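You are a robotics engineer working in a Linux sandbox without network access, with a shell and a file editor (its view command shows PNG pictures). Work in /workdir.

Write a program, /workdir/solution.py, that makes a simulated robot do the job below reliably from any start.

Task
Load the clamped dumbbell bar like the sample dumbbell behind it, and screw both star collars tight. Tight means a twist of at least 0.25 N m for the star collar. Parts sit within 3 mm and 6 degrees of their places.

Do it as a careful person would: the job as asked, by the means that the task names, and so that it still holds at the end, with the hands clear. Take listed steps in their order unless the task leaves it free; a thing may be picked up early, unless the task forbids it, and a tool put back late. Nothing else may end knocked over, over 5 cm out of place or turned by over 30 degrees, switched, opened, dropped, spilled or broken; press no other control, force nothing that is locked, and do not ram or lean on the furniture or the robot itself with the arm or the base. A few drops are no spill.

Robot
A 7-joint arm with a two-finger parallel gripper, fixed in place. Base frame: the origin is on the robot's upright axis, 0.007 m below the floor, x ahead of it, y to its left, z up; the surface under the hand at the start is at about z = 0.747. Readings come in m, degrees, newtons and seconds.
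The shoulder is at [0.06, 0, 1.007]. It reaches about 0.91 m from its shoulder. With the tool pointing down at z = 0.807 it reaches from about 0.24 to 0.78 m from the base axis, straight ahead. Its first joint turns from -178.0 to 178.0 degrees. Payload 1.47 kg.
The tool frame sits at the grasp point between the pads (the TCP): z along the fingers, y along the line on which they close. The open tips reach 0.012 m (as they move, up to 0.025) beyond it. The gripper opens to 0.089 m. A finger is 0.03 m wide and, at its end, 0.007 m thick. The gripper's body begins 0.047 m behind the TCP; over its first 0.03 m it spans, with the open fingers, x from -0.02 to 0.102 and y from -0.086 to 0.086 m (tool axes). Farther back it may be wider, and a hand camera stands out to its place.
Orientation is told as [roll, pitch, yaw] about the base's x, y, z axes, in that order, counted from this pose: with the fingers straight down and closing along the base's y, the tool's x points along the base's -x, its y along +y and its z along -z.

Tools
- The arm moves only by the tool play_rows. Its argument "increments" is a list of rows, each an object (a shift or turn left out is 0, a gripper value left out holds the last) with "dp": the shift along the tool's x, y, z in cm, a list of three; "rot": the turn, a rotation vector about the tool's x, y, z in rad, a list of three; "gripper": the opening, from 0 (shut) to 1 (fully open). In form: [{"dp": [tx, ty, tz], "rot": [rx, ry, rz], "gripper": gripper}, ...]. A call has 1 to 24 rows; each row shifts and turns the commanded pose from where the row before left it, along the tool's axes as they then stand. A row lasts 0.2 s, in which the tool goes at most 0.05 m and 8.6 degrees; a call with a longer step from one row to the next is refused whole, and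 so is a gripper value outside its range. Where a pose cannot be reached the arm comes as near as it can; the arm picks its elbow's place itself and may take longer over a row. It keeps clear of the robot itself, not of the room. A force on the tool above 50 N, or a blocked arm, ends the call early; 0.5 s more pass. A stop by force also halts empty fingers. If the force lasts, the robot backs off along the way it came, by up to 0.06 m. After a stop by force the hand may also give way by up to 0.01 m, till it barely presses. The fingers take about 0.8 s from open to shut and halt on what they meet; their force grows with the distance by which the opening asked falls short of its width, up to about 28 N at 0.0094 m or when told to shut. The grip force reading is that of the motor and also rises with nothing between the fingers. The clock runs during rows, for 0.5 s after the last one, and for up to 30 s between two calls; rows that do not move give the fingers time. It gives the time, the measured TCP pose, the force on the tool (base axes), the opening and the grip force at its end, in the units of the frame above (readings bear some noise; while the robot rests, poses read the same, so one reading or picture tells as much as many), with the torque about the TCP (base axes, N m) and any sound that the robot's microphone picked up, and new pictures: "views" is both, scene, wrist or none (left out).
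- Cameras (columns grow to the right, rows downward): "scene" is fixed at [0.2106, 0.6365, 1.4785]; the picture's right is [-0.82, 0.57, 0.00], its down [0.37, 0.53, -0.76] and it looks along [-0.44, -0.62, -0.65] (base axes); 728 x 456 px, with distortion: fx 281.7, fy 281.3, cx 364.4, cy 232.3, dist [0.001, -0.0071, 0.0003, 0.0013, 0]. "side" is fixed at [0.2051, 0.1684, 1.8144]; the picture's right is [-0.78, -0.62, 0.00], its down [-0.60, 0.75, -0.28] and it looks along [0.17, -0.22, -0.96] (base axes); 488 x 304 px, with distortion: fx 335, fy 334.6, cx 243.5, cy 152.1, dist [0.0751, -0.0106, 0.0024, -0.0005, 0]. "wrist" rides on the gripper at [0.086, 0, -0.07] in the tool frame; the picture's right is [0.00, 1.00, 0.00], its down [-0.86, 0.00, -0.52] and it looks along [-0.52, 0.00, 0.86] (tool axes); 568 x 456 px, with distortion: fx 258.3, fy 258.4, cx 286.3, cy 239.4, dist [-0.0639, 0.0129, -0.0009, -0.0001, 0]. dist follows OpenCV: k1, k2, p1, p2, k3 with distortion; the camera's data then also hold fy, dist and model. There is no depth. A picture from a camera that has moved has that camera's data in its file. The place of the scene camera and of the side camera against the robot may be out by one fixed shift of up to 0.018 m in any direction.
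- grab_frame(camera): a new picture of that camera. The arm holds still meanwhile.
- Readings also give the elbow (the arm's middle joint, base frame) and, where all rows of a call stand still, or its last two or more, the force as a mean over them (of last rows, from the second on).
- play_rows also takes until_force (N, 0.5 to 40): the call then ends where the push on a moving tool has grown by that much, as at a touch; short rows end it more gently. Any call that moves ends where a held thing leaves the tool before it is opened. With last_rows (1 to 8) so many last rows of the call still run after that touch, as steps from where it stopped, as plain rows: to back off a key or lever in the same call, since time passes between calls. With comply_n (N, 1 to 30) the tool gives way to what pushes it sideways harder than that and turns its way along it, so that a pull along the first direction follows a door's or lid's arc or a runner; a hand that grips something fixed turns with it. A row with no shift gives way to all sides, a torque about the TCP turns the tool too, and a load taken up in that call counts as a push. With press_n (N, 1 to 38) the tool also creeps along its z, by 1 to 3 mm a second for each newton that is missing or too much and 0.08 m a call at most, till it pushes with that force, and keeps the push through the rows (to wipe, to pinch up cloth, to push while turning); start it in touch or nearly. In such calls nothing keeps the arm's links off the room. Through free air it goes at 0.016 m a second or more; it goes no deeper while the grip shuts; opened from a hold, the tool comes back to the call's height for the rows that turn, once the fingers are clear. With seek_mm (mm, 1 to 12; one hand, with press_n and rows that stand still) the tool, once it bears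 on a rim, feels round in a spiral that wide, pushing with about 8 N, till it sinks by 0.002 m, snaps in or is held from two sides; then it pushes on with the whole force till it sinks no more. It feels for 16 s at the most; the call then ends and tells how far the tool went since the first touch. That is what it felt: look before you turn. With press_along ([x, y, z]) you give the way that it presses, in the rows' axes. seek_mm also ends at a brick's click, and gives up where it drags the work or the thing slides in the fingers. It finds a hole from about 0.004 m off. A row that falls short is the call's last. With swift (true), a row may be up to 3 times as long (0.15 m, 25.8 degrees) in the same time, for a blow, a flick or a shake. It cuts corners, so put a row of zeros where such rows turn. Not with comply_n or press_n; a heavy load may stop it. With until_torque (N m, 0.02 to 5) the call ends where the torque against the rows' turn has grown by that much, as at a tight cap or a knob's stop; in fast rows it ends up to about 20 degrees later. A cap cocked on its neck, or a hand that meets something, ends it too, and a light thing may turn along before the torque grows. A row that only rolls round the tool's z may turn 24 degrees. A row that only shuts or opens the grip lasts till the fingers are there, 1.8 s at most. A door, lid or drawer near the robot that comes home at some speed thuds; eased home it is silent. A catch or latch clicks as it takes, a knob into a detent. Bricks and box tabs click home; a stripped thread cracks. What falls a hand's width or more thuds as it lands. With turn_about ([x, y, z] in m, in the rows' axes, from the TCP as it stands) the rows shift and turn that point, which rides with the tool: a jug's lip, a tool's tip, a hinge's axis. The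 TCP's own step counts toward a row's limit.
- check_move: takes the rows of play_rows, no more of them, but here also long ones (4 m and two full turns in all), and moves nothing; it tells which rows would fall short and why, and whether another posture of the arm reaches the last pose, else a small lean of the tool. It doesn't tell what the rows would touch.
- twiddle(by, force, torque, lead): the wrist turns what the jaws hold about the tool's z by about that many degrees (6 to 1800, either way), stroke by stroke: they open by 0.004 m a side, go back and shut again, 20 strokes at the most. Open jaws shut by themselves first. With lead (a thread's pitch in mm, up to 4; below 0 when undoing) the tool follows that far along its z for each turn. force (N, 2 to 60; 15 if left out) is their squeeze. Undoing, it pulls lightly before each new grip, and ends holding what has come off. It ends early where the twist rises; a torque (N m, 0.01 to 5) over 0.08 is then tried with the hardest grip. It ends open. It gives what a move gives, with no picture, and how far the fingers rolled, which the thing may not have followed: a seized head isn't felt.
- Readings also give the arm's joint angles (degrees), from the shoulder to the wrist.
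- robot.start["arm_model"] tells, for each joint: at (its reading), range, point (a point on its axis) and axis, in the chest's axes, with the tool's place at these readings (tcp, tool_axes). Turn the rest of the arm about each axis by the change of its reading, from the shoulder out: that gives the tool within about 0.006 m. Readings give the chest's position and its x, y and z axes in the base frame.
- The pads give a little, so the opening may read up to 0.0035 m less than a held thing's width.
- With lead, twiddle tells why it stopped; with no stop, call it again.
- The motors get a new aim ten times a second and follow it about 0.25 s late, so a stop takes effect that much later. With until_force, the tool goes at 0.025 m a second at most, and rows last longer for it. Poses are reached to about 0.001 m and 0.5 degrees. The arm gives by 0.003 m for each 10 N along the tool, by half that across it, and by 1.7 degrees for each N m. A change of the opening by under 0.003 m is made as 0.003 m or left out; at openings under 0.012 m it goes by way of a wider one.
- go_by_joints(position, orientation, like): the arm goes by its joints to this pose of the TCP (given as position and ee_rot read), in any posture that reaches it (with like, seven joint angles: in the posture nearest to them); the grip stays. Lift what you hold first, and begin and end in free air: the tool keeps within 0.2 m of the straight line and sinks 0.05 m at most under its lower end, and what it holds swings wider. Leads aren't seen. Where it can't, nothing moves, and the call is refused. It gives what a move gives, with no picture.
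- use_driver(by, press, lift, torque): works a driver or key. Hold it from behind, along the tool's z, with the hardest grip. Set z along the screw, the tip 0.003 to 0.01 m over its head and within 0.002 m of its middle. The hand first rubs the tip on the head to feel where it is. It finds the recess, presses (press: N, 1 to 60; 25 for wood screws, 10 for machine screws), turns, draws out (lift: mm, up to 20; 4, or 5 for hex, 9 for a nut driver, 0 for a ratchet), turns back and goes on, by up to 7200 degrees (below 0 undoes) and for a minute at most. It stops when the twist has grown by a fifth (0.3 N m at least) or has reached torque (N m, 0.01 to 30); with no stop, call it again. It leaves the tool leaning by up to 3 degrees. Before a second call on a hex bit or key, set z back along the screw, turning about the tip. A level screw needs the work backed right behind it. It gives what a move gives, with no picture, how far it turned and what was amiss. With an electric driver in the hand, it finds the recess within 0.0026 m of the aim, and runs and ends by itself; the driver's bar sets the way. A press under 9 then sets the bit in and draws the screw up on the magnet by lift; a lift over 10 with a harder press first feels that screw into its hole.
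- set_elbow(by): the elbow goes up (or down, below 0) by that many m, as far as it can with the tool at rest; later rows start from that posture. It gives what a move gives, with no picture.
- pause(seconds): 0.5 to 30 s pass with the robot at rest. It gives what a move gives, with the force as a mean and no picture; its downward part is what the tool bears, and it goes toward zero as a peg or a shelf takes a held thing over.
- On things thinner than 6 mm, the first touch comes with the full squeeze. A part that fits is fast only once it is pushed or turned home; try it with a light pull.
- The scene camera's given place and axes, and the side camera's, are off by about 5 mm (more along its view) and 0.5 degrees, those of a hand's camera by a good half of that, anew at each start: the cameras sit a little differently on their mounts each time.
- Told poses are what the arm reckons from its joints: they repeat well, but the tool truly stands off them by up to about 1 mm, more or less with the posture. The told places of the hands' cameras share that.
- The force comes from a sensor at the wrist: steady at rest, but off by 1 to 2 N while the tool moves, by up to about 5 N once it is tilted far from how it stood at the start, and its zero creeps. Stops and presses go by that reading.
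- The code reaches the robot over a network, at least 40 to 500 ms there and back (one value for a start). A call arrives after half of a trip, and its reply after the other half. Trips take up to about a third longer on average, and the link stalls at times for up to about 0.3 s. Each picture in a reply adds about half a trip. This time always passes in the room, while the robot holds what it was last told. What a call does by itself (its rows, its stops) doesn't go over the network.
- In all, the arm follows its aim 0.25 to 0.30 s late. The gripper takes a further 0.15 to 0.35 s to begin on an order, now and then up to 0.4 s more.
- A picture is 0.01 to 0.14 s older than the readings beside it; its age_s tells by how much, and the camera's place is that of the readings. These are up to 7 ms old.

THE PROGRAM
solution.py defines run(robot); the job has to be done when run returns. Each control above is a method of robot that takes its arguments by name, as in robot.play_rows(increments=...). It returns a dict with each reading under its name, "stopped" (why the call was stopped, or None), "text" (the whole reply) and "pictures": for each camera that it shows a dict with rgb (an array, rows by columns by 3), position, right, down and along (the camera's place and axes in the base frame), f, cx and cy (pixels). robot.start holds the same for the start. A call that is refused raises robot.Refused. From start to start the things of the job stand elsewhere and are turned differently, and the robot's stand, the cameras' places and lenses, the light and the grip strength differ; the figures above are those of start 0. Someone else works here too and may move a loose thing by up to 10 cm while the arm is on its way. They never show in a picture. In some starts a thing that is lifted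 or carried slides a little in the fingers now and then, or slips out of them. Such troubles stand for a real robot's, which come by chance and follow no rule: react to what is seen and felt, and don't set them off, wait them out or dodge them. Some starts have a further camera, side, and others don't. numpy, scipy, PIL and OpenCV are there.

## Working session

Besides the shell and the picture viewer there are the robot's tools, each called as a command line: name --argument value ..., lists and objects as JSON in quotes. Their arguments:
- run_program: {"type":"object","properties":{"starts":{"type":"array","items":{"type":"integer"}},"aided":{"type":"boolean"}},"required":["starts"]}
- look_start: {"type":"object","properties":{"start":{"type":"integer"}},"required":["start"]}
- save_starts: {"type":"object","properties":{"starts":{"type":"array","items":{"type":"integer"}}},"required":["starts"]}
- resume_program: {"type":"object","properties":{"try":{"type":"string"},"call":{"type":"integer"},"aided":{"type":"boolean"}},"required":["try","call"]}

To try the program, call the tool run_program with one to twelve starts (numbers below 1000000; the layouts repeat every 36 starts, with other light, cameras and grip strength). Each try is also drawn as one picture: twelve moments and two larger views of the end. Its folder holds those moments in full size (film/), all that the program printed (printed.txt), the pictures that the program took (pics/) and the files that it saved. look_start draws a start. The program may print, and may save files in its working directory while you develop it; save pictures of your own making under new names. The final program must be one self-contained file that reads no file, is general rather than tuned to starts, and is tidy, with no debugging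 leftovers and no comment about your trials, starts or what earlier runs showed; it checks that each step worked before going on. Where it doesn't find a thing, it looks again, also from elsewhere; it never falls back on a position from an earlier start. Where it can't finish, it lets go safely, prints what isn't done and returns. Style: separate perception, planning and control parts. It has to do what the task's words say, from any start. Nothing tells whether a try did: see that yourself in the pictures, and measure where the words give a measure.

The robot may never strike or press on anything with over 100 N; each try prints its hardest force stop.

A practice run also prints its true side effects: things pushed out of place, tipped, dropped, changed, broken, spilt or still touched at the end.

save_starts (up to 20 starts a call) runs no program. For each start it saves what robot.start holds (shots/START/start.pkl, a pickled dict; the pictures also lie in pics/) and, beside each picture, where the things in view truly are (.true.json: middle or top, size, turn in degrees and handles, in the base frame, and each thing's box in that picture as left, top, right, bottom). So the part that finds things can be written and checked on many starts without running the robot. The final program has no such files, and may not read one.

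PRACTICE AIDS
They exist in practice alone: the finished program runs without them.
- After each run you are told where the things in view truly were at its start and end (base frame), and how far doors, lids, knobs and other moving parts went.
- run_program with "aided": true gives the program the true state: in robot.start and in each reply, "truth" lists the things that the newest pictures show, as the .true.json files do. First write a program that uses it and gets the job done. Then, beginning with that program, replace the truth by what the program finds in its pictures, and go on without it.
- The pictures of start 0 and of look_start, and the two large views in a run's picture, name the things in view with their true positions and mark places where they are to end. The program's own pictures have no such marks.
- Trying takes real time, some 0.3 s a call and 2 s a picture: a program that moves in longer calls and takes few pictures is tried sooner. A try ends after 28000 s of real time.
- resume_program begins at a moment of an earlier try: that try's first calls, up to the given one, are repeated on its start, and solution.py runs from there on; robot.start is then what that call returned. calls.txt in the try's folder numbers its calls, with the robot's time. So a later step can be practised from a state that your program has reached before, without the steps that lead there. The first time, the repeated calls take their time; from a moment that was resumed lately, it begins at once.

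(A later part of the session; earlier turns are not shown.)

run_program --starts '[144,145,146,147,148,149,150,151,152,153,154,155]' --aided true

```text
start 144: the program ran to its end; ended at 1386 s after 530 calls; force stops 0; side effects: none; picture: runs/031_start144/film.png
truly, at the start (base frame, m): red weight plate middle [0.409, 0.135, 0.802], turned -42.0 degrees; red weight plate middle [0.496, 0.234, 0.802], turned -42.0 degrees; blue weight plate middle [0.35, 0.07, 0.792], turned -42.0 degrees; blue weight plate middle [0.467, 0.201, 0.792], turned -42.0 degrees; yellow weight plate middle [0.379, 0.103, 0.784], turned -42.0 degrees; red weight plate middle [0.33, -0.144, 0.802], turned -18.0 degrees; red weight plate middle [0.289, -0.27, 0.802], turned -18.0 degrees; blue weight plate middle [0.344, -0.102, 0.792], turned -18.0 degrees; blue weight plate middle [0.303, -0.228, 0.792], turned -18.0 degrees; yellow weight plate middle [0.276, -0.311, 0.784], turned -18.0 degrees; star collar middle [0.438, 0.168, 0.783], turned -131.0 degrees; star collar middle [0.317, -0.186, 0.783], turned -107.0 degrees; slotted plate holder middle [0.31, -0.207, 0.76], turned -108.0 degrees
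truly, at the end (base frame, m): red weight plate middle [0.54, -0.021, 0.841], turned 168.0 degrees; red weight plate middle [0.542, -0.01, 0.841], turned 168.0 degrees; blue weight plate middle [0.544, 0.0, 0.841], turned 168.0 degrees; blue weight plate middle [0.546, 0.009, 0.841], turned 168.0 degrees; yellow weight plate middle [0.548, 0.017, 0.841], turned 168.0 degrees; red weight plate middle [0.509, -0.169, 0.841], turned -12.0 degrees; red weight plate middle [0.507, -0.18, 0.841], turned 168.0 degrees; blue weight plate middle [0.505, -0.189, 0.841], turned -12.0 degrees; blue weight plate middle [0.504, -0.198, 0.841], turned 168.0 degrees; yellow weight plate middle [0.502, -0.206, 0.841], turned 168.0 degrees; star collar middle [0.55, 0.03, 0.842], turned 168.0 degrees; star collar middle [0.499, -0.219, 0.842], turned 168.0 degrees; slotted plate holder middle [0.423, 0.152, 0.76], turned -132.0 degrees; sample dumbbell middle [0.69, -0.197, 0.794], turned -96.0 degrees; sample sign middle [0.862, -0.151, 0.828], turned -101.0 degrees; slotted plate holder middle [0.31, -0.207, 0.76], turned -108.0 degrees
Both ends are loaded like the sample and both collars are tight.

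start 145: the program ran to its end; ended at 1478 s after 556 calls; force stops 1, the hardest at 50 N; side effects: none; picture: runs/031_start145/film.png
truly, at the start (base frame, m): red weight plate middle [0.438, 0.145, 0.8], turned -18.0 degrees; red weight plate middle [0.478, 0.271, 0.8], turned -18.0 degrees; blue weight plate middle [0.411, 0.061, 0.789], turned -18.0 degrees; blue weight plate middle [0.464, 0.229, 0.789], turned -18.0 degrees; yellow weight plate middle [0.424, 0.103, 0.781], turned -18.0 degrees; red weight plate middle [0.335, -0.092, 0.8], turned 20.0 degrees; red weight plate middle [0.381, -0.216, 0.8], turned 20.0 degrees; blue weight plate middle [0.32, -0.051, 0.789], turned 20.0 degrees; blue weight plate middle [0.365, -0.175, 0.789], turned 20.0 degrees; yellow weight plate middle [0.396, -0.257, 0.781], turned 20.0 degrees; star collar middle [0.451, 0.187, 0.78], turned -107.0 degrees; star collar middle [0.35, -0.133, 0.78], turned -68.0 degrees; slotted plate holder middle [0.358, -0.154, 0.757], turned -70.0 degrees
truly, at the end (base frame, m): red weight plate middle [0.545, 0.085, 0.838], turned 172.0 degrees; red weight plate middle [0.546, 0.095, 0.838], turned 172.0 degrees; blue weight plate middle [0.518, -0.095, 0.838], turned 172.0 degrees; blue weight plate middle [0.548, 0.105, 0.838], turned 172.0 degrees; yellow weight plate middle [0.55, 0.123, 0.838], turned 172.0 degrees; red weight plate middle [0.521, -0.076, 0.838], turned -8.0 degrees; red weight plate middle [0.522, -0.065, 0.838], turned 172.0 degrees; blue weight plate middle [0.549, 0.114, 0.838], turned 172.0 degrees; blue weight plate middle [0.519, -0.086, 0.838], turned -8.0 degrees; yellow weight plate middle [0.517, -0.103, 0.838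], turned 172.0 degrees; star collar middle [0.552, 0.135, 0.839], turned 172.0 degrees; star collar middle [0.515, -0.116, 0.839], turned -8.0 degrees; sample dumbbell middle [0.623, -0.12, 0.791], turned -107.0 degrees; slotted plate holder middle [0.358, -0.154, 0.757], turned -70.0 degrees; slotted plate holder middle [0.444, 0.166, 0.757], turned -108.0 degrees; sample sign middle [0.864, -0.148, 0.825], turned -100.0 degrees
  !! call 116 t 284.4 stopped in row 1: the force on the tool passed its limit at 50 N (the readings are from after the stop); the commanded pose is now the measured one {}
Both ends are loaded like the sample and both collars are tight.

start 146: the program ran to its end; ended at 1341 s after 558 calls; force stops 0; side effects: none; picture: runs/031_start146/film.png
truly, at the start (base frame, m): red weight plate middle [0.269, 0.375, 0.8], turned 27.0 degrees; red weight plate middle [0.209, 0.493, 0.8], turned 27.0 degrees; blue weight plate middle [0.308, 0.297, 0.789], turned 27.0 degrees; blue weight plate middle [0.229, 0.454, 0.789], turned 27.0 degrees; yellow weight plate middle [0.288, 0.336, 0.781], turned 27.0 degrees; red weight plate middle [0.401, 0.205, 0.8], turned 53.0 degrees; red weight plate middle [0.506, 0.124, 0.8], turned 53.0 degrees; blue weight plate middle [0.366, 0.231, 0.789], turned 53.0 degrees; blue weight plate middle [0.471, 0.151, 0.789], turned 53.0 degrees; yellow weight plate middle [0.541, 0.098, 0.781], turned 53.0 degrees; star collar middle [0.249, 0.414, 0.781], turned -62.0 degrees; star collar middle [0.436, 0.178, 0.781], turned -36.0 degrees; slotted plate holder middle [0.259, 0.395, 0.757], turned -63.0 degrees
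truly, at the end (base frame, m): red weight plate middle [0.406, 0.468, 0.839], turned -139.0 degrees; red weight plate middle [0.399, 0.477, 0.839], turned -139.0 degrees; blue weight plate middle [0.387, 0.491, 0.839], turned -139.0 degrees; blue weight plate middle [0.392, 0.484, 0.839], turned -139.0 degrees; yellow weight plate middle [0.381, 0.497, 0.839], turned -140.0 degrees; red weight plate middle [0.504, 0.353, 0.839], turned 41.0 degrees; red weight plate middle [0.511, 0.345, 0.839], turned -139.0 degrees; blue weight plate middle [0.523, 0.33, 0.839], turned 41.0 degrees; blue weight plate middle [0.518, 0.337, 0.839], turned -139.0 degrees; yellow weight plate middle [0.529, 0.324, 0.839], turned -139.0 degrees; star collar middle [0.372, 0.507, 0.84], turned -139.0 degrees; star collar middle [0.557, 0.355, 0.754], turned -49.0 degrees; sample dumbbell middle [0.497, 0.569, 0.792], turned -37.0 degrees; slotted plate holder middle [0.259, 0.395, 0.757], turned -63.0 degrees; sample sign middle [0.696, 0.621, 0.826], turned -36.0 degrees; slotted plate holder middle [0.453, 0.165, 0.757], turned -37.0 degrees
  !! call 181 t 405.4 stopped in row 16: the held thing left the tool; the commanded pose is now the measured one {}
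Trouble in putting on a collar part: the part has slipped out of the fingers.
Trouble in putting on a collar part: there is no room to take up the fallen collar part.
Trouble in putting on a collar part: there is no room to take up the fallen collar part.
Trouble in putting on a collar part: there is no room to take up the fallen collar part.
Trouble in putting on a collar part: there is no room to take up the fallen collar part.
Trouble in putting on a collar part: there is no room to take up the fallen collar part.
Not done: putting on a collar part has failed, so an end of the bar lacks parts.

start 147: the program ran to its end; ended at 1566 s after 681 calls; force stops 0; side effects: none; picture: runs/031_start147/film.png
truly, at the start (base frame, m): red weight plate middle [0.184, 0.585, 0.804], turned 37.0 degrees; red weight plate middle [0.104, 0.69, 0.804], turned 37.0 degrees; blue weight plate middle [0.238, 0.516, 0.793], turned 37.0 degrees; blue weight plate middle [0.131, 0.655, 0.793], turned 37.0 degrees; yellow weight plate middle [0.211, 0.551, 0.785], turned 37.0 degrees; red weight plate middle [0.402, 0.417, 0.804], turned 65.0 degrees; red weight plate middle [0.522, 0.361, 0.804], turned 65.0 degrees; blue weight plate middle [0.362, 0.436, 0.793], turned 65.0 degrees; blue weight plate middle [0.482, 0.379, 0.793], turned 65.0 degrees; yellow weight plate middle [0.561, 0.342, 0.785], turned 65.0 degrees; star collar middle [0.158, 0.62, 0.785], turned -52.0 degrees; star collar middle [0.442, 0.398, 0.785], turned -24.0 degrees; slotted plate holder middle [0.171, 0.603, 0.761], turned -53.0 degrees; slotted plate holder middle [0.462, 0.389, 0.761], turned -25.0 degrees
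truly, at the end (base frame, m): red weight plate middle [0.27, 0.662, 0.843], turned 54.0 degrees; red weight plate middle [0.261, 0.668, 0.843], turned 54.0 degrees; blue weight plate middle [0.417, 0.557, 0.843], turned -125.0 degrees; blue weight plate middle [0.253, 0.674, 0.843], turned 54.0 degrees; yellow weight plate middle [0.424, 0.552, 0.843], turned 54.0 degrees; red weight plate middle [0.392, 0.574, 0.843], turned 54.0 degrees; red weight plate middle [0.402, 0.568, 0.843], turned -126.0 degrees; blue weight plate middle [0.41, 0.562, 0.843], turned 54.0 degrees; blue weight plate middle [0.245, 0.68, 0.843], turned 54.0 degrees; yellow weight plate middle [0.238, 0.684, 0.843], turned 54.0 degrees; star collar middle [0.228, 0.692, 0.844], turned 54.0 degrees; star collar middle [0.434, 0.544, 0.844], turned 54.0 degrees; slotted plate holder middle [0.462, 0.389, 0.761], turned -25.0 degrees; sample dumbbell middle [0.381, 0.818, 0.796], turned -38.0 degrees; slotted plate holder middle [0.165, 0.602, 0.761], turned -52.0 degrees; sample sign middle [0.536, 0.901, 0.829], turned -35.0 degrees
Trouble in tightening a collar: a pose is out of reach.
Both ends are loaded like the sample and both collars are tight.

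start 148: the program ran to its end; ended at 1390 s after 523 calls; force stops 0; side effects: none; picture: runs/031_start148/film.png
truly, at the start (base frame, m): red weight plate middle [0.088, 0.518, 0.792], turned 53.0 degrees; red weight plate middle [-0.017, 0.598, 0.792], turned 53.0 degrees; blue weight plate middle [0.158, 0.464, 0.781], turned 53.0 degrees; blue weight plate middle [0.018, 0.571, 0.781], turned 53.0 degrees; yellow weight plate middle [0.123, 0.491, 0.773], turned 53.0 degrees; red weight plate middle [0.275, 0.382, 0.792], turned 78.0 degrees; red weight plate middle [0.404, 0.355, 0.792], turned 78.0 degrees; blue weight plate middle [0.232, 0.391, 0.781], turned 78.0 degrees; blue weight plate middle [0.361, 0.364, 0.781], turned 78.0 degrees; yellow weight plate middle [0.447, 0.346, 0.773], turned 78.0 degrees; star collar middle [0.053, 0.544, 0.772], turned -37.0 degrees; star collar middle [0.318, 0.373, 0.772], turned -10.0 degrees; slotted plate holder middle [0.34, 0.369, 0.749], turned -12.0 degrees; slotted plate holder middle [0.071, 0.531, 0.749], turned -37.0 degrees
truly, at the end (base frame, m): red weight plate middle [0.235, 0.582, 0.83], turned -127.0 degrees; red weight plate middle [0.226, 0.589, 0.83], turned -127.0 degrees; blue weight plate middle [0.218, 0.595, 0.83], turned -128.0 degrees; blue weight plate middle [0.211, 0.6, 0.83], turned -127.0 degrees; yellow weight plate middle [0.205, 0.606, 0.83], turned -128.0 degrees; red weight plate middle [0.364, 0.483, 0.83], turned 52.0 degrees; red weight plate middle [0.355, 0.49, 0.83], turned -128.0 degrees; blue weight plate middle [0.379, 0.472, 0.83], turned 52.0 degrees; blue weight plate middle [0.372, 0.478, 0.83], turned -128.0 degrees; yellow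 weight plate middle [0.386, 0.467, 0.83], turned -128.0 degrees; star collar middle [0.194, 0.613, 0.831], turned -128.0 degrees; star collar middle [0.318, 0.373, 0.772], turned -24.0 degrees; slotted plate holder middle [0.071, 0.531, 0.749], turned -37.0 degrees; sample dumbbell middle [0.366, 0.685, 0.783], turned -22.0 degrees; slotted plate holder middle [0.34, 0.369, 0.749], turned -12.0 degrees; sample sign middle [0.521, 0.788, 0.817], turned -38.0 degrees
Trouble in putting on a collar part: the hand met something on its way down.
Trouble in putting on a collar part: the hand met something on its way down.
Trouble in putting on a collar part: the hand met something on its way down.
Trouble in putting on a collar part: the hand met something on its way down.
Trouble in putting on a collar part: the hand met something on its way down.
Trouble in putting on a collar part: the hand met something on its way down.
Not done: putting on a collar part has failed, so an end of the bar lacks parts.

start 149: the program ran to its end; ended at 1444 s after 557 calls; force stops 0; side effects: none; picture: runs/031_start149/film.png
truly, at the start (base frame, m): red weight plate middle [0.371, 0.367, 0.797], turned 39.0 degrees; red weight plate middle [0.288, 0.47, 0.797], turned 39.0 degrees; blue weight plate middle [0.426, 0.298, 0.786], turned 39.0 degrees; blue weight plate middle [0.316, 0.435, 0.786], turned 39.0 degrees; yellow weight plate middle [0.398, 0.332, 0.778], turned 39.0 degrees; red weight plate middle [0.492, 0.185, 0.797], turned 23.0 degrees; red weight plate middle [0.544, 0.064, 0.797], turned 23.0 degrees; blue weight plate middle [0.475, 0.226, 0.786], turned 23.0 degrees; blue weight plate middle [0.527, 0.104, 0.786], turned 23.0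 degrees; yellow weight plate middle [0.561, 0.023, 0.778], turned 23.0 degrees; star collar middle [0.343, 0.401, 0.777], turned -51.0 degrees; star collar middle [0.509, 0.145, 0.777], turned -65.0 degrees; slotted plate holder middle [0.518, 0.124, 0.754], turned -67.0 degrees; slotted plate holder middle [0.357, 0.384, 0.754], turned -51.0 degrees
truly, at the end (base frame, m): red weight plate middle [0.509, 0.409, 0.835], turned 34.0 degrees; red weight plate middle [0.503, 0.419, 0.835], turned -146.0 degrees; blue weight plate middle [0.497, 0.427, 0.835], turned 34.0 degrees; blue weight plate middle [0.492, 0.434, 0.835], turned 34.0 degrees; yellow weight plate middle [0.487, 0.441, 0.835], turned 34.0 degrees; red weight plate middle [0.592, 0.284, 0.835], turned 34.0 degrees; red weight plate middle [0.599, 0.274, 0.835], turned 34.0 degrees; blue weight plate middle [0.604, 0.266, 0.835], turned 34.0 degrees; blue weight plate middle [0.609, 0.259, 0.835], turned 34.0 degrees; yellow weight plate middle [0.614, 0.252, 0.835], turned 34.0 degrees; star collar middle [0.48, 0.452, 0.836], turned -146.0 degrees; star collar middle [0.621, 0.241, 0.836], turned 34.0 degrees; slotted plate holder middle [0.357, 0.384, 0.754], turned -51.0 degrees; sample dumbbell middle [0.643, 0.504, 0.788], turned -34.0 degrees; sample sign middle [0.833, 0.546, 0.822], turned -58.0 degrees; slotted plate holder middle [0.518, 0.124, 0.754], turned -67.0 degrees
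Both ends are loaded like the sample and both collars are tight.

start 150: the program ran to its end; ended at 1861 s after 788 calls; force stops 0; side effects: none; picture: runs/031_start150/film.png
truly, at the start (base frame, m): red weight plate middle [0.441, 0.577, 0.787], turned 17.0 degrees; red weight plate middle [0.402, 0.703, 0.787], turned 17.0 degrees; blue weight plate middle [0.466, 0.493, 0.776], turned 17.0 degrees; blue weight plate middle [0.415, 0.661, 0.776], turned 17.0 degrees; yellow weight plate middle [0.453, 0.535, 0.768], turned 17.0 degrees; red weight plate middle [0.497, 0.231, 0.787], turned 58.0 degrees; red weight plate middle [0.609, 0.161, 0.787], turned 58.0 degrees; blue weight plate middle [0.459, 0.254, 0.776], turned 58.0 degrees; blue weight plate middle [0.571, 0.185, 0.776], turned 58.0 degrees; yellow weight plate middle [0.646, 0.138, 0.768], turned 58.0 degrees; star collar middle [0.428, 0.619, 0.767], turned -72.0 degrees; star collar middle [0.534, 0.208, 0.767], turned -30.0 degrees; slotted plate holder middle [0.553, 0.196, 0.744], turned -32.0 degrees
truly, at the end (base frame, m): red weight plate middle [0.558, 0.465, 0.825], turned 35.0 degrees; red weight plate middle [0.552, 0.474, 0.825], turned 35.0 degrees; blue weight plate middle [0.655, 0.323, 0.825], turned -145.0 degrees; blue weight plate middle [0.546, 0.482, 0.825], turned 35.0 degrees; yellow weight plate middle [0.536, 0.496, 0.825], turned 35.0 degrees; red weight plate middle [0.65, 0.331, 0.825], turned -145.0 degrees; red weight plate middle [0.643, 0.34, 0.825], turned -145.0 degrees; blue weight plate middle [0.541, 0.49, 0.825], turned 35.0 degrees; blue weight plate middle [0.661, 0.316, 0.825], turned -145.0 degrees; yellow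 weight plate middle [0.665, 0.309, 0.825], turned -145.0 degrees; star collar middle [0.529, 0.507, 0.826], turned 35.0 degrees; star collar middle [0.673, 0.298, 0.826], turned 35.0 degrees; sample dumbbell middle [0.741, 0.419, 0.778], turned -84.0 degrees; slotted plate holder middle [0.553, 0.196, 0.744], turned -32.0 degrees; sample sign middle [0.828, 0.648, 0.812], turned -56.0 degrees; slotted plate holder middle [0.422, 0.574, 0.744], turned -73.0 degrees
Trouble in putting on a yellow part: the hand met something on its way down.
Both ends are loaded like the sample and both collars are tight.

start 151: the program ran to its end; ended at 1816 s after 662 calls; force stops 0; side effects: none; picture: runs/031_start151/film.png
truly, at the start (base frame, m): red weight plate middle [0.163, 0.506, 0.801], turned 49.0 degrees; red weight plate middle [0.063, 0.592, 0.801], turned 49.0 degrees; blue weight plate middle [0.229, 0.449, 0.79], turned 49.0 degrees; blue weight plate middle [0.096, 0.564, 0.79], turned 49.0 degrees; yellow weight plate middle [0.196, 0.478, 0.782], turned 49.0 degrees; red weight plate middle [0.368, 0.306, 0.801], turned 42.0 degrees; red weight plate middle [0.456, 0.208, 0.801], turned 42.0 degrees; blue weight plate middle [0.339, 0.339, 0.79], turned 42.0 degrees; blue weight plate middle [0.427, 0.241, 0.79], turned 42.0 degrees; yellow weight plate middle [0.485, 0.175, 0.782], turned 42.0 degrees; star collar middle [0.129, 0.535, 0.781], turned -40.0 degrees; star collar middle [0.398, 0.274, 0.781], turned -47.0 degrees; slotted plate holder middle [0.412, 0.257, 0.758], turned -48.0 degrees
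truly, at the end (base frame, m): red weight plate middle [0.281, 0.557, 0.839], turned -126.0 degrees; red weight plate middle [0.272, 0.563, 0.839], turned -126.0 degrees; blue weight plate middle [0.427, 0.451, 0.839], turned 54.0 degrees; blue weight plate middle [0.263, 0.569, 0.839], turned -126.0 degrees; yellow weight plate middle [0.434, 0.446, 0.839], turned 54.0 degrees; red weight plate middle [0.403, 0.468, 0.839], turned 54.0 degrees; red weight plate middle [0.412, 0.462, 0.839], turned 54.0 degrees; blue weight plate middle [0.42, 0.456, 0.839], turned 54.0 degrees; blue weight plate middle [0.256, 0.574, 0.839], turned 54.0 degrees; yellow weight plate middle [0.249, 0.579, 0.839], turned 54.0 degrees; star collar middle [0.239, 0.586, 0.841], turned -126.0 degrees; star collar middle [0.445, 0.439, 0.841], turned 54.0 degrees; slotted plate holder middle [0.412, 0.257, 0.758], turned -48.0 degrees; sample dumbbell middle [0.463, 0.668, 0.793], turned -23.0 degrees; slotted plate holder middle [0.146, 0.521, 0.758], turned -41.0 degrees; sample sign middle [0.548, 0.801, 0.826], turned -36.0 degrees
  !! call 164 t 429.2 stopped in row 11: the held thing left the tool; the commanded pose is now the measured one {}
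Trouble in putting on a collar part: the part has slipped out of the fingers.
  !! call 270 t 728.0 stopped in row 8: the held thing left the tool; the commanded pose is now the measured one {}
Trouble in putting on a red part: the part has slipped out of the fingers.
Both ends are loaded like the sample and both collars are tight.

start 152: the program ran to its end; ended at 1305 s after 574 calls; force stops 0; side effects: none; picture: runs/031_start152/film.png
truly, at the start (base frame, m): red weight plate middle [0.271, 0.298, 0.788], turned 7.0 degrees; red weight plate middle [0.254, 0.428, 0.788], turned 7.0 degrees; blue weight plate middle [0.282, 0.21, 0.777], turned 7.0 degrees; blue weight plate middle [0.259, 0.385, 0.777], turned 7.0 degrees; yellow weight plate middle [0.276, 0.254, 0.769], turned 7.0 degrees; red weight plate middle [0.403, 0.025, 0.788], turned 8.0 degrees; red weight plate middle [0.421, -0.106, 0.788], turned 8.0 degrees; blue weight plate middle [0.397, 0.069, 0.777], turned 8.0 degrees; blue weight plate middle [0.415, -0.062, 0.777], turned 8.0 degrees; yellow weight plate middle [0.426, -0.15, 0.769], turned 8.0 degrees; star collar middle [0.265, 0.341, 0.768], turned -82.0 degrees; star collar middle [0.409, -0.019, 0.768], turned -81.0 degrees; slotted plate holder middle [0.268, 0.319, 0.745], turned -83.0 degrees
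truly, at the end (base frame, m): red weight plate middle [0.488, 0.264, 0.826], turned -166.0 degrees; red weight plate middle [0.486, 0.274, 0.826], turned -166.0 degrees; blue weight plate middle [0.483, 0.284, 0.826], turned -166.0 degrees; blue weight plate middle [0.481, 0.293, 0.826], turned -166.0 degrees; yellow weight plate middle [0.479, 0.301, 0.826], turned -166.0 degrees; red weight plate middle [0.522, 0.424, 0.781], turned -90.0 degrees; red weight plate middle [0.421, -0.106, 0.788], turned 8.0 degrees; blue weight plate middle [0.397, 0.069, 0.777], turned 8.0 degrees; blue weight plate middle [0.415, -0.062, 0.777], turned 8.0 degrees; yellow weight plate middle [0.426, -0.15, 0.769], turned 8.0 degrees; star collar middle [0.476, 0.314, 0.828], turned -166.0 degrees; star collar middle [0.409, -0.019, 0.768], turned 97.0 degrees; slotted plate holder middle [0.268, 0.319, 0.745], turned -83.0 degrees; sample dumbbell middle [0.625, 0.077, 0.78], turned -103.0 degrees; sample sign middle [0.828, 0.268, 0.813], turned -84.0 degrees; slotted plate holder middle [0.412, -0.041, 0.745], turned -82.0 degrees
Trouble in putting on a red part: the hand met something on its way down.
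Trouble in putting on a red part: the hand met something on its way down.
Trouble in putting on a red part: the hand met something on its way down.
Trouble in putting on a red part: the hand met something on its way down.
Trouble in putting on a red part: the hand met something on its way down.
Trouble in putting on a red part: the hand met something on its way down.
Not done: putting on a red part has failed, so an end of the bar lacks parts.

start 153: the program ran to its end; ended at 1438 s after 603 calls; force stops 0; side effects: none; picture: runs/031_start153/film.png
truly, at the start (base frame, m): red weight plate middle [0.121, 0.476, 0.794], turned 44.0 degrees; red weight plate middle [0.029, 0.57, 0.794], turned 44.0 degrees; blue weight plate middle [0.183, 0.413, 0.783], turned 44.0 degrees; blue weight plate middle [0.06, 0.539, 0.783], turned 44.0 degrees; yellow weight plate middle [0.152, 0.444, 0.775], turned 44.0 degrees; red weight plate middle [0.381, 0.339, 0.794], turned 41.0 degrees; red weight plate middle [0.468, 0.24, 0.794], turned 41.0 degrees; blue weight plate middle [0.352, 0.372, 0.783], turned 41.0 degrees; blue weight plate middle [0.439, 0.273, 0.783], turned 41.0 degrees; yellow weight plate middle [0.498, 0.207, 0.775], turned 41.0 degrees; star collar middle [0.091, 0.507, 0.774], turned -45.0 degrees; star collar middle [0.41, 0.306, 0.774], turned -47.0 degrees
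truly, at the end (base frame, m): red weight plate middle [0.298, 0.563, 0.832], turned -127.0 degrees; red weight plate middle [0.289, 0.57, 0.832], turned -127.0 degrees; blue weight plate middle [0.281, 0.576, 0.832], turned -127.0 degrees; blue weight plate middle [0.274, 0.581, 0.832], turned -127.0 degrees; yellow weight plate middle [0.267, 0.586, 0.832], turned -127.0 degrees; red weight plate middle [0.418, 0.472, 0.832], turned 53.0 degrees; red weight plate middle [0.427, 0.465, 0.832], turned 53.0 degrees; blue weight plate middle [0.435, 0.459, 0.832], turned 53.0 degrees; blue weight plate middle [0.442, 0.454, 0.832], turned 53.0 degrees; yellow weight plate middle [0.449, 0.448, 0.832], turned 53.0 degrees; star collar middle [0.257, 0.594, 0.833], turned -127.0 degrees; star collar middle [0.459, 0.441, 0.833], turned 53.0 degrees; slotted plate holder middle [0.106, 0.492, 0.751], turned -46.0 degrees; sample dumbbell middle [0.524, 0.62, 0.785], turned -39.0 degrees; sample sign middle [0.475, 0.841, 0.819], turned -44.0 degrees; slotted plate holder middle [0.425, 0.29, 0.751], turned -49.0 degrees
Both ends are loaded like the sample and both collars are tight.

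start 154: the program ran to its end; ended at 1411 s after 610 calls; force stops 0; side effects: none; picture: runs/031_start154/film.png
truly, at the start (base frame, m): red weight plate middle [0.29, 0.572, 0.797], turned 60.0 degrees; red weight plate middle [0.175, 0.638, 0.797], turned 60.0 degrees; blue weight plate middle [0.366, 0.529, 0.786], turned 60.0 degrees; blue weight plate middle [0.213, 0.616, 0.786], turned 60.0 degrees; yellow weight plate middle [0.328, 0.551, 0.778], turned 60.0 degrees; red weight plate middle [0.517, 0.312, 0.797], turned 14.0 degrees; red weight plate middle [0.55, 0.184, 0.797], turned 14.0 degrees; blue weight plate middle [0.506, 0.355, 0.786], turned 14.0 degrees; blue weight plate middle [0.539, 0.227, 0.786], turned 14.0 degrees; yellow weight plate middle [0.561, 0.142, 0.778], turned 14.0 degrees; star collar middle [0.251, 0.594, 0.777], turned -29.0 degrees; star collar middle [0.528, 0.27, 0.777], turned -74.0 degrees; slotted plate holder middle [0.534, 0.248, 0.754], turned -76.0 degrees
truly, at the end (base frame, m): red weight plate middle [0.42, 0.559, 0.835], turned 40.0 degrees; red weight plate middle [0.413, 0.568, 0.835], turned 40.0 degrees; blue weight plate middle [0.53, 0.427, 0.835], turned 40.0 degrees; blue weight plate middle [0.406, 0.575, 0.835], turned 40.0 degrees; yellow weight plate middle [0.541, 0.414, 0.835], turned -140.0 degrees; red weight plate middle [0.516, 0.443, 0.835], turned 40.0 degrees; red weight plate middle [0.524, 0.435, 0.835], turned 40.0 degrees; blue weight plate middle [0.536, 0.42, 0.835], turned 40.0 degrees; blue weight plate middle [0.401, 0.582, 0.835], turned 40.0 degrees; yellow weight plate middle [0.395, 0.589, 0.835], turned 40.0 degrees; star collar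 middle [0.387, 0.599, 0.836], turned 40.0 degrees; star collar middle [0.55, 0.404, 0.836], turned 40.0 degrees; slotted plate holder middle [0.527, 0.242, 0.754], turned -75.0 degrees; sample dumbbell middle [0.504, 0.691, 0.788], turned -26.0 degrees; sample sign middle [0.728, 0.734, 0.822], turned -52.0 degrees; slotted plate holder middle [0.27, 0.583, 0.754], turned -30.0 degrees
Both ends are loaded like the sample and both collars are tight.

start 155: the program ran to its end; ended at 1367 s after 546 calls; force stops 0; side effects: none; picture: runs/031_start155/film.png
truly, at the start (base frame, m): red weight plate middle [0.199, 0.362, 0.798], turned 62.0 degrees; red weight plate middle [0.083, 0.424, 0.798], turned 62.0 degrees; blue weight plate middle [0.277, 0.32, 0.787], turned 62.0 degrees; blue weight plate middle [0.122, 0.404, 0.787], turned 62.0 degrees; yellow weight plate middle [0.238, 0.341, 0.779], turned 62.0 degrees; red weight plate middle [0.374, 0.24, 0.798], turned 29.0 degrees; red weight plate middle [0.438, 0.125, 0.798], turned 29.0 degrees; blue weight plate middle [0.353, 0.279, 0.787], turned 29.0 degrees; blue weight plate middle [0.417, 0.164, 0.787], turned 29.0 degrees; yellow weight plate middle [0.459, 0.087, 0.779], turned 29.0 degrees; star collar middle [0.16, 0.383, 0.778], turned -28.0 degrees; star collar middle [0.395, 0.202, 0.778], turned -59.0 degrees; slotted plate holder middle [0.406, 0.183, 0.755], turned -61.0 degrees; slotted plate holder middle [0.18, 0.372, 0.755], turned -28.0 degrees
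truly, at the end (base frame, m): red weight plate middle [0.314, 0.466, 0.836], turned 52.0 degrees; red weight plate middle [0.306, 0.473, 0.836], turned -128.0 degrees; blue weight plate middle [0.297, 0.479, 0.836], turned 52.0 degrees; blue weight plate middle [0.29, 0.485, 0.836], turned 52.0 degrees; yellow weight plate middle [0.284, 0.49, 0.836], turned 52.0 degrees; red weight plate middle [0.433, 0.373, 0.836], turned 52.0 degrees; red weight plate middle [0.441, 0.366, 0.836], turned 52.0 degrees; blue weight plate middle [0.449, 0.36, 0.836], turned 52.0 degrees; blue weight plate middle [0.456, 0.354, 0.836], turned 52.0 degrees; yellow weight plate middle [0.463, 0.349, 0.836], turned 52.0 degrees; star collar middle [0.274, 0.498, 0.837], turned -128.0 degrees; star collar middle [0.473, 0.341, 0.837], turned 52.0 degrees; sample dumbbell middle [0.394, 0.643, 0.789], turned -32.0 degrees; slotted plate holder middle [0.18, 0.372, 0.755], turned -28.0 degrees; sample sign middle [0.578, 0.7, 0.823], turned -38.0 degrees; slotted plate holder middle [0.406, 0.183, 0.755], turned -61.0 degrees
  !! call 117 t 265.7 stopped in row 6: the held thing left the tool; the commanded pose is now the measured one {}
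Trouble in putting on a blue part: the part has slipped out of the fingers.
Both ends are loaded like the sample and both collars are tight.
```

```bash
cd /workdir && cat dev/hard.py; dev/py dev/hard.py 031 | cut -c1-250; grep -E "==|Trouble|room|slid" runs/031_start148/dbg.txt | sed -n 12,22p; grep -E "==|Trouble|room|slid" runs/031_start152/dbg.txt | sed -n 8,12p
```

```text
from st import *
import glob
for R in sorted(sum((glob.glob('runs/%s*'%a) for a in sys.argv[1:]),[])):
    for n,name,k,r in load(R):
        s=r.get('stopped')
        if s and 'as much as was asked' not in s: print(R,n,s[:110],r['position'],r['wrist_force'])
runs/031_start144 430 stopped in row 19: the torque grew by the amount asked; the commanded pose is now the measured one [0.498, -0.2278, 0.8489] [-0.4, 0.1, -0.4]
runs/031_start144 513 stopped in row 7: the torque grew by the amount asked; the commanded pose is now the measured one [0.5564, 0.0372, 0.8475] [-1.3, -0.8, 0.8]
runs/031_start145 116 stopped in row 1: the force on the tool passed its limit at 50 N (the readings are from after the stop); the c [0.5158, -0.1053, 0.8521] [-0.4, -0.1, 0.1]
runs/031_start145 440 stopped in row 20: the torque grew by the amount asked; the commanded pose is now the measured one [0.5546, 0.144, 0.8454] [0.8, -0.2, -0.1]
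runs/031_start145 541 stopped in row 21: the torque grew by the amount asked; the commanded pose is now the measured one [0.5135, -0.1233, 0.847] [-0.3, -0.4, -0.4]
runs/031_start146 181 stopped in row 16: the held thing left the tool; the commanded pose is now the measured one [0.5836, 0.2611, 0.8636] [-0.3, -0.1, -0.1]
runs/031_start146 544 stopped in row 8: the torque grew by the amount asked; the commanded pose is now the measured one [0.3651, 0.5123, 0.8477] [0.4, 0.6, 0.2]
runs/031_start147 500 stopped in row 9: the torque grew by the amount asked; the commanded pose is now the measured one [0.2201, 0.6946, 0.8515] [0.1, -0.5, 1.3]
runs/031_start147 664 stopped in row 7: the torque grew by the amount asked; the commanded pose is now the measured one [0.4393, 0.5365, 0.8503] [-1.2, 1.6, -0.6]
runs/031_start148 505 stopped in row 4: the torque grew by the amount asked; the commanded pose is now the measured one [0.1886, 0.619, 0.8385] [0.3, 1.7, 1.6]
runs/031_start149 444 stopped in row 8: the torque grew by the amount asked; the commanded pose is now the measured one [0.6233, 0.2319, 0.8452] [-0.3, 0.0, 0.7]
runs/031_start149 543 stopped in row 17: the torque grew by the amount asked; the commanded pose is now the measured one [0.4748, 0.4592, 0.8471] [2.0, 0.3, 1.1]
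runs/031_start150 609 stopped in row 4: the torque grew by the amount asked; the commanded pose is now the measured one [0.5206, 0.5116, 0.8331] [1.4, -0.6, 0.3]
runs/031_start150 771 stopped in row 9: the torque grew by the amount asked; the commanded pose is now the measured one [0.6723, 0.2893, 0.8375] [0.8, -1.7, 0.0]
runs/031_start151 164 stopped in row 11: the held thing left the tool; the commanded pose is now the measured one [0.402, 0.2677, 0.9419] [-0.6, -0.1, 1.0]
runs/031_start151 270 stopped in row 8: the held thing left the tool; the commanded pose is now the measured one [0.162, 0.5059, 0.9406] [-0.4, -0.2, 0.6]
runs/031_start151 537 stopped in row 5: the torque grew by the amount asked; the commanded pose is now the measured one [0.2303, 0.593, 0.846] [0.7, 3.5, 1.4]
runs/031_start151 625 stopped in row 24: the torque grew by the amount asked; the commanded pose is now the measured one [0.4525, 0.4344, 0.8478] [-0.9, -1.3, 1.6]
runs/031_start151 644 stopped in row 7: the torque grew by the amount asked; the commanded pose is now the measured one [0.4502, 0.4328, 0.8474] [-0.1, -0.1, 1.0]
runs/031_start152 559 stopped in row 8: the torque grew by the amount asked; the commanded pose is now the measured one [0.478, 0.3223, 0.8343] [-1.2, 0.0, -0.5]
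runs/031_start153 468 stopped in row 19: the torque grew by the amount asked; the commanded pose is now the measured one [0.465, 0.4361, 0.84] [-0.1, 0.4, -0.1]
runs/031_start153 562 stopped in row 13: the torque grew by the amount asked; the commanded pose is now the measured one [0.2457, 0.5969, 0.8398] [0.7, 0.2, 0.5]
runs/031_start153 581 stopped in row 7: the torque grew by the amount asked; the commanded pose is now the measured one [0.249, 0.6007, 0.8399] [0.6, -0.1, 0.6]
runs/031_start154 483 stopped in row 16: the torque grew by the amount asked; the commanded pose is now the measured one [0.3799, 0.6041, 0.8429] [0.7, -1.9, -0.4]
runs/031_start154 596 stopped in row 7: the torque grew by the amount asked; the commanded pose is now the measured one [0.5536, 0.3954, 0.8424] [0.7, -0.3, 0.3]
runs/031_start155 117 stopped in row 6: the held thing left the tool; the commanded pose is now the measured one [0.1212, 0.4032, 0.8612] [-0.3, 0.3, -0.1]
runs/031_start155 450 stopped in row 8: the torque grew by the amount asked; the commanded pose is now the measured one [0.4786, 0.3347, 0.8424] [-1.2, 0.7, 0.2]
runs/031_start155 532 stopped in row 8: the torque grew by the amount asked; the commanded pose is now the measured one [0.2679, 0.5067, 0.8427] [-2.0, -1.0, -0.7]
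== t=847 call 321 putting on a yellow part (-1,)
== t=925 call 350 putting on a collar part (-1,)
  room Holder [-0.0012 -0.0059  0.    ]
Trouble in putting on a collar part: the hand met something on its way down.
== t=948 call 358 putting on a collar part (-1,)
  room Holder [-0.0012 -0.0059  0.    ]
Trouble in putting on a collar part: the hand met something on its way down.
== t=987 call 374 putting on a collar part (-1,)
  room Holder [-0.0053 -0.006   0.    ]
Trouble in putting on a collar part: the hand met something on its way down.
== t=1026 call 390 putting on a collar part (-1,)
== t=478 call 218 putting on a red part (-1,)
Trouble in putting on a red part: the hand met something on its way down.
== t=533 call 242 putting on a red part (-1,)
Trouble in putting on a red part: the hand met something on its way down.
== t=645 call 292 putting on a red part (-1,)
```

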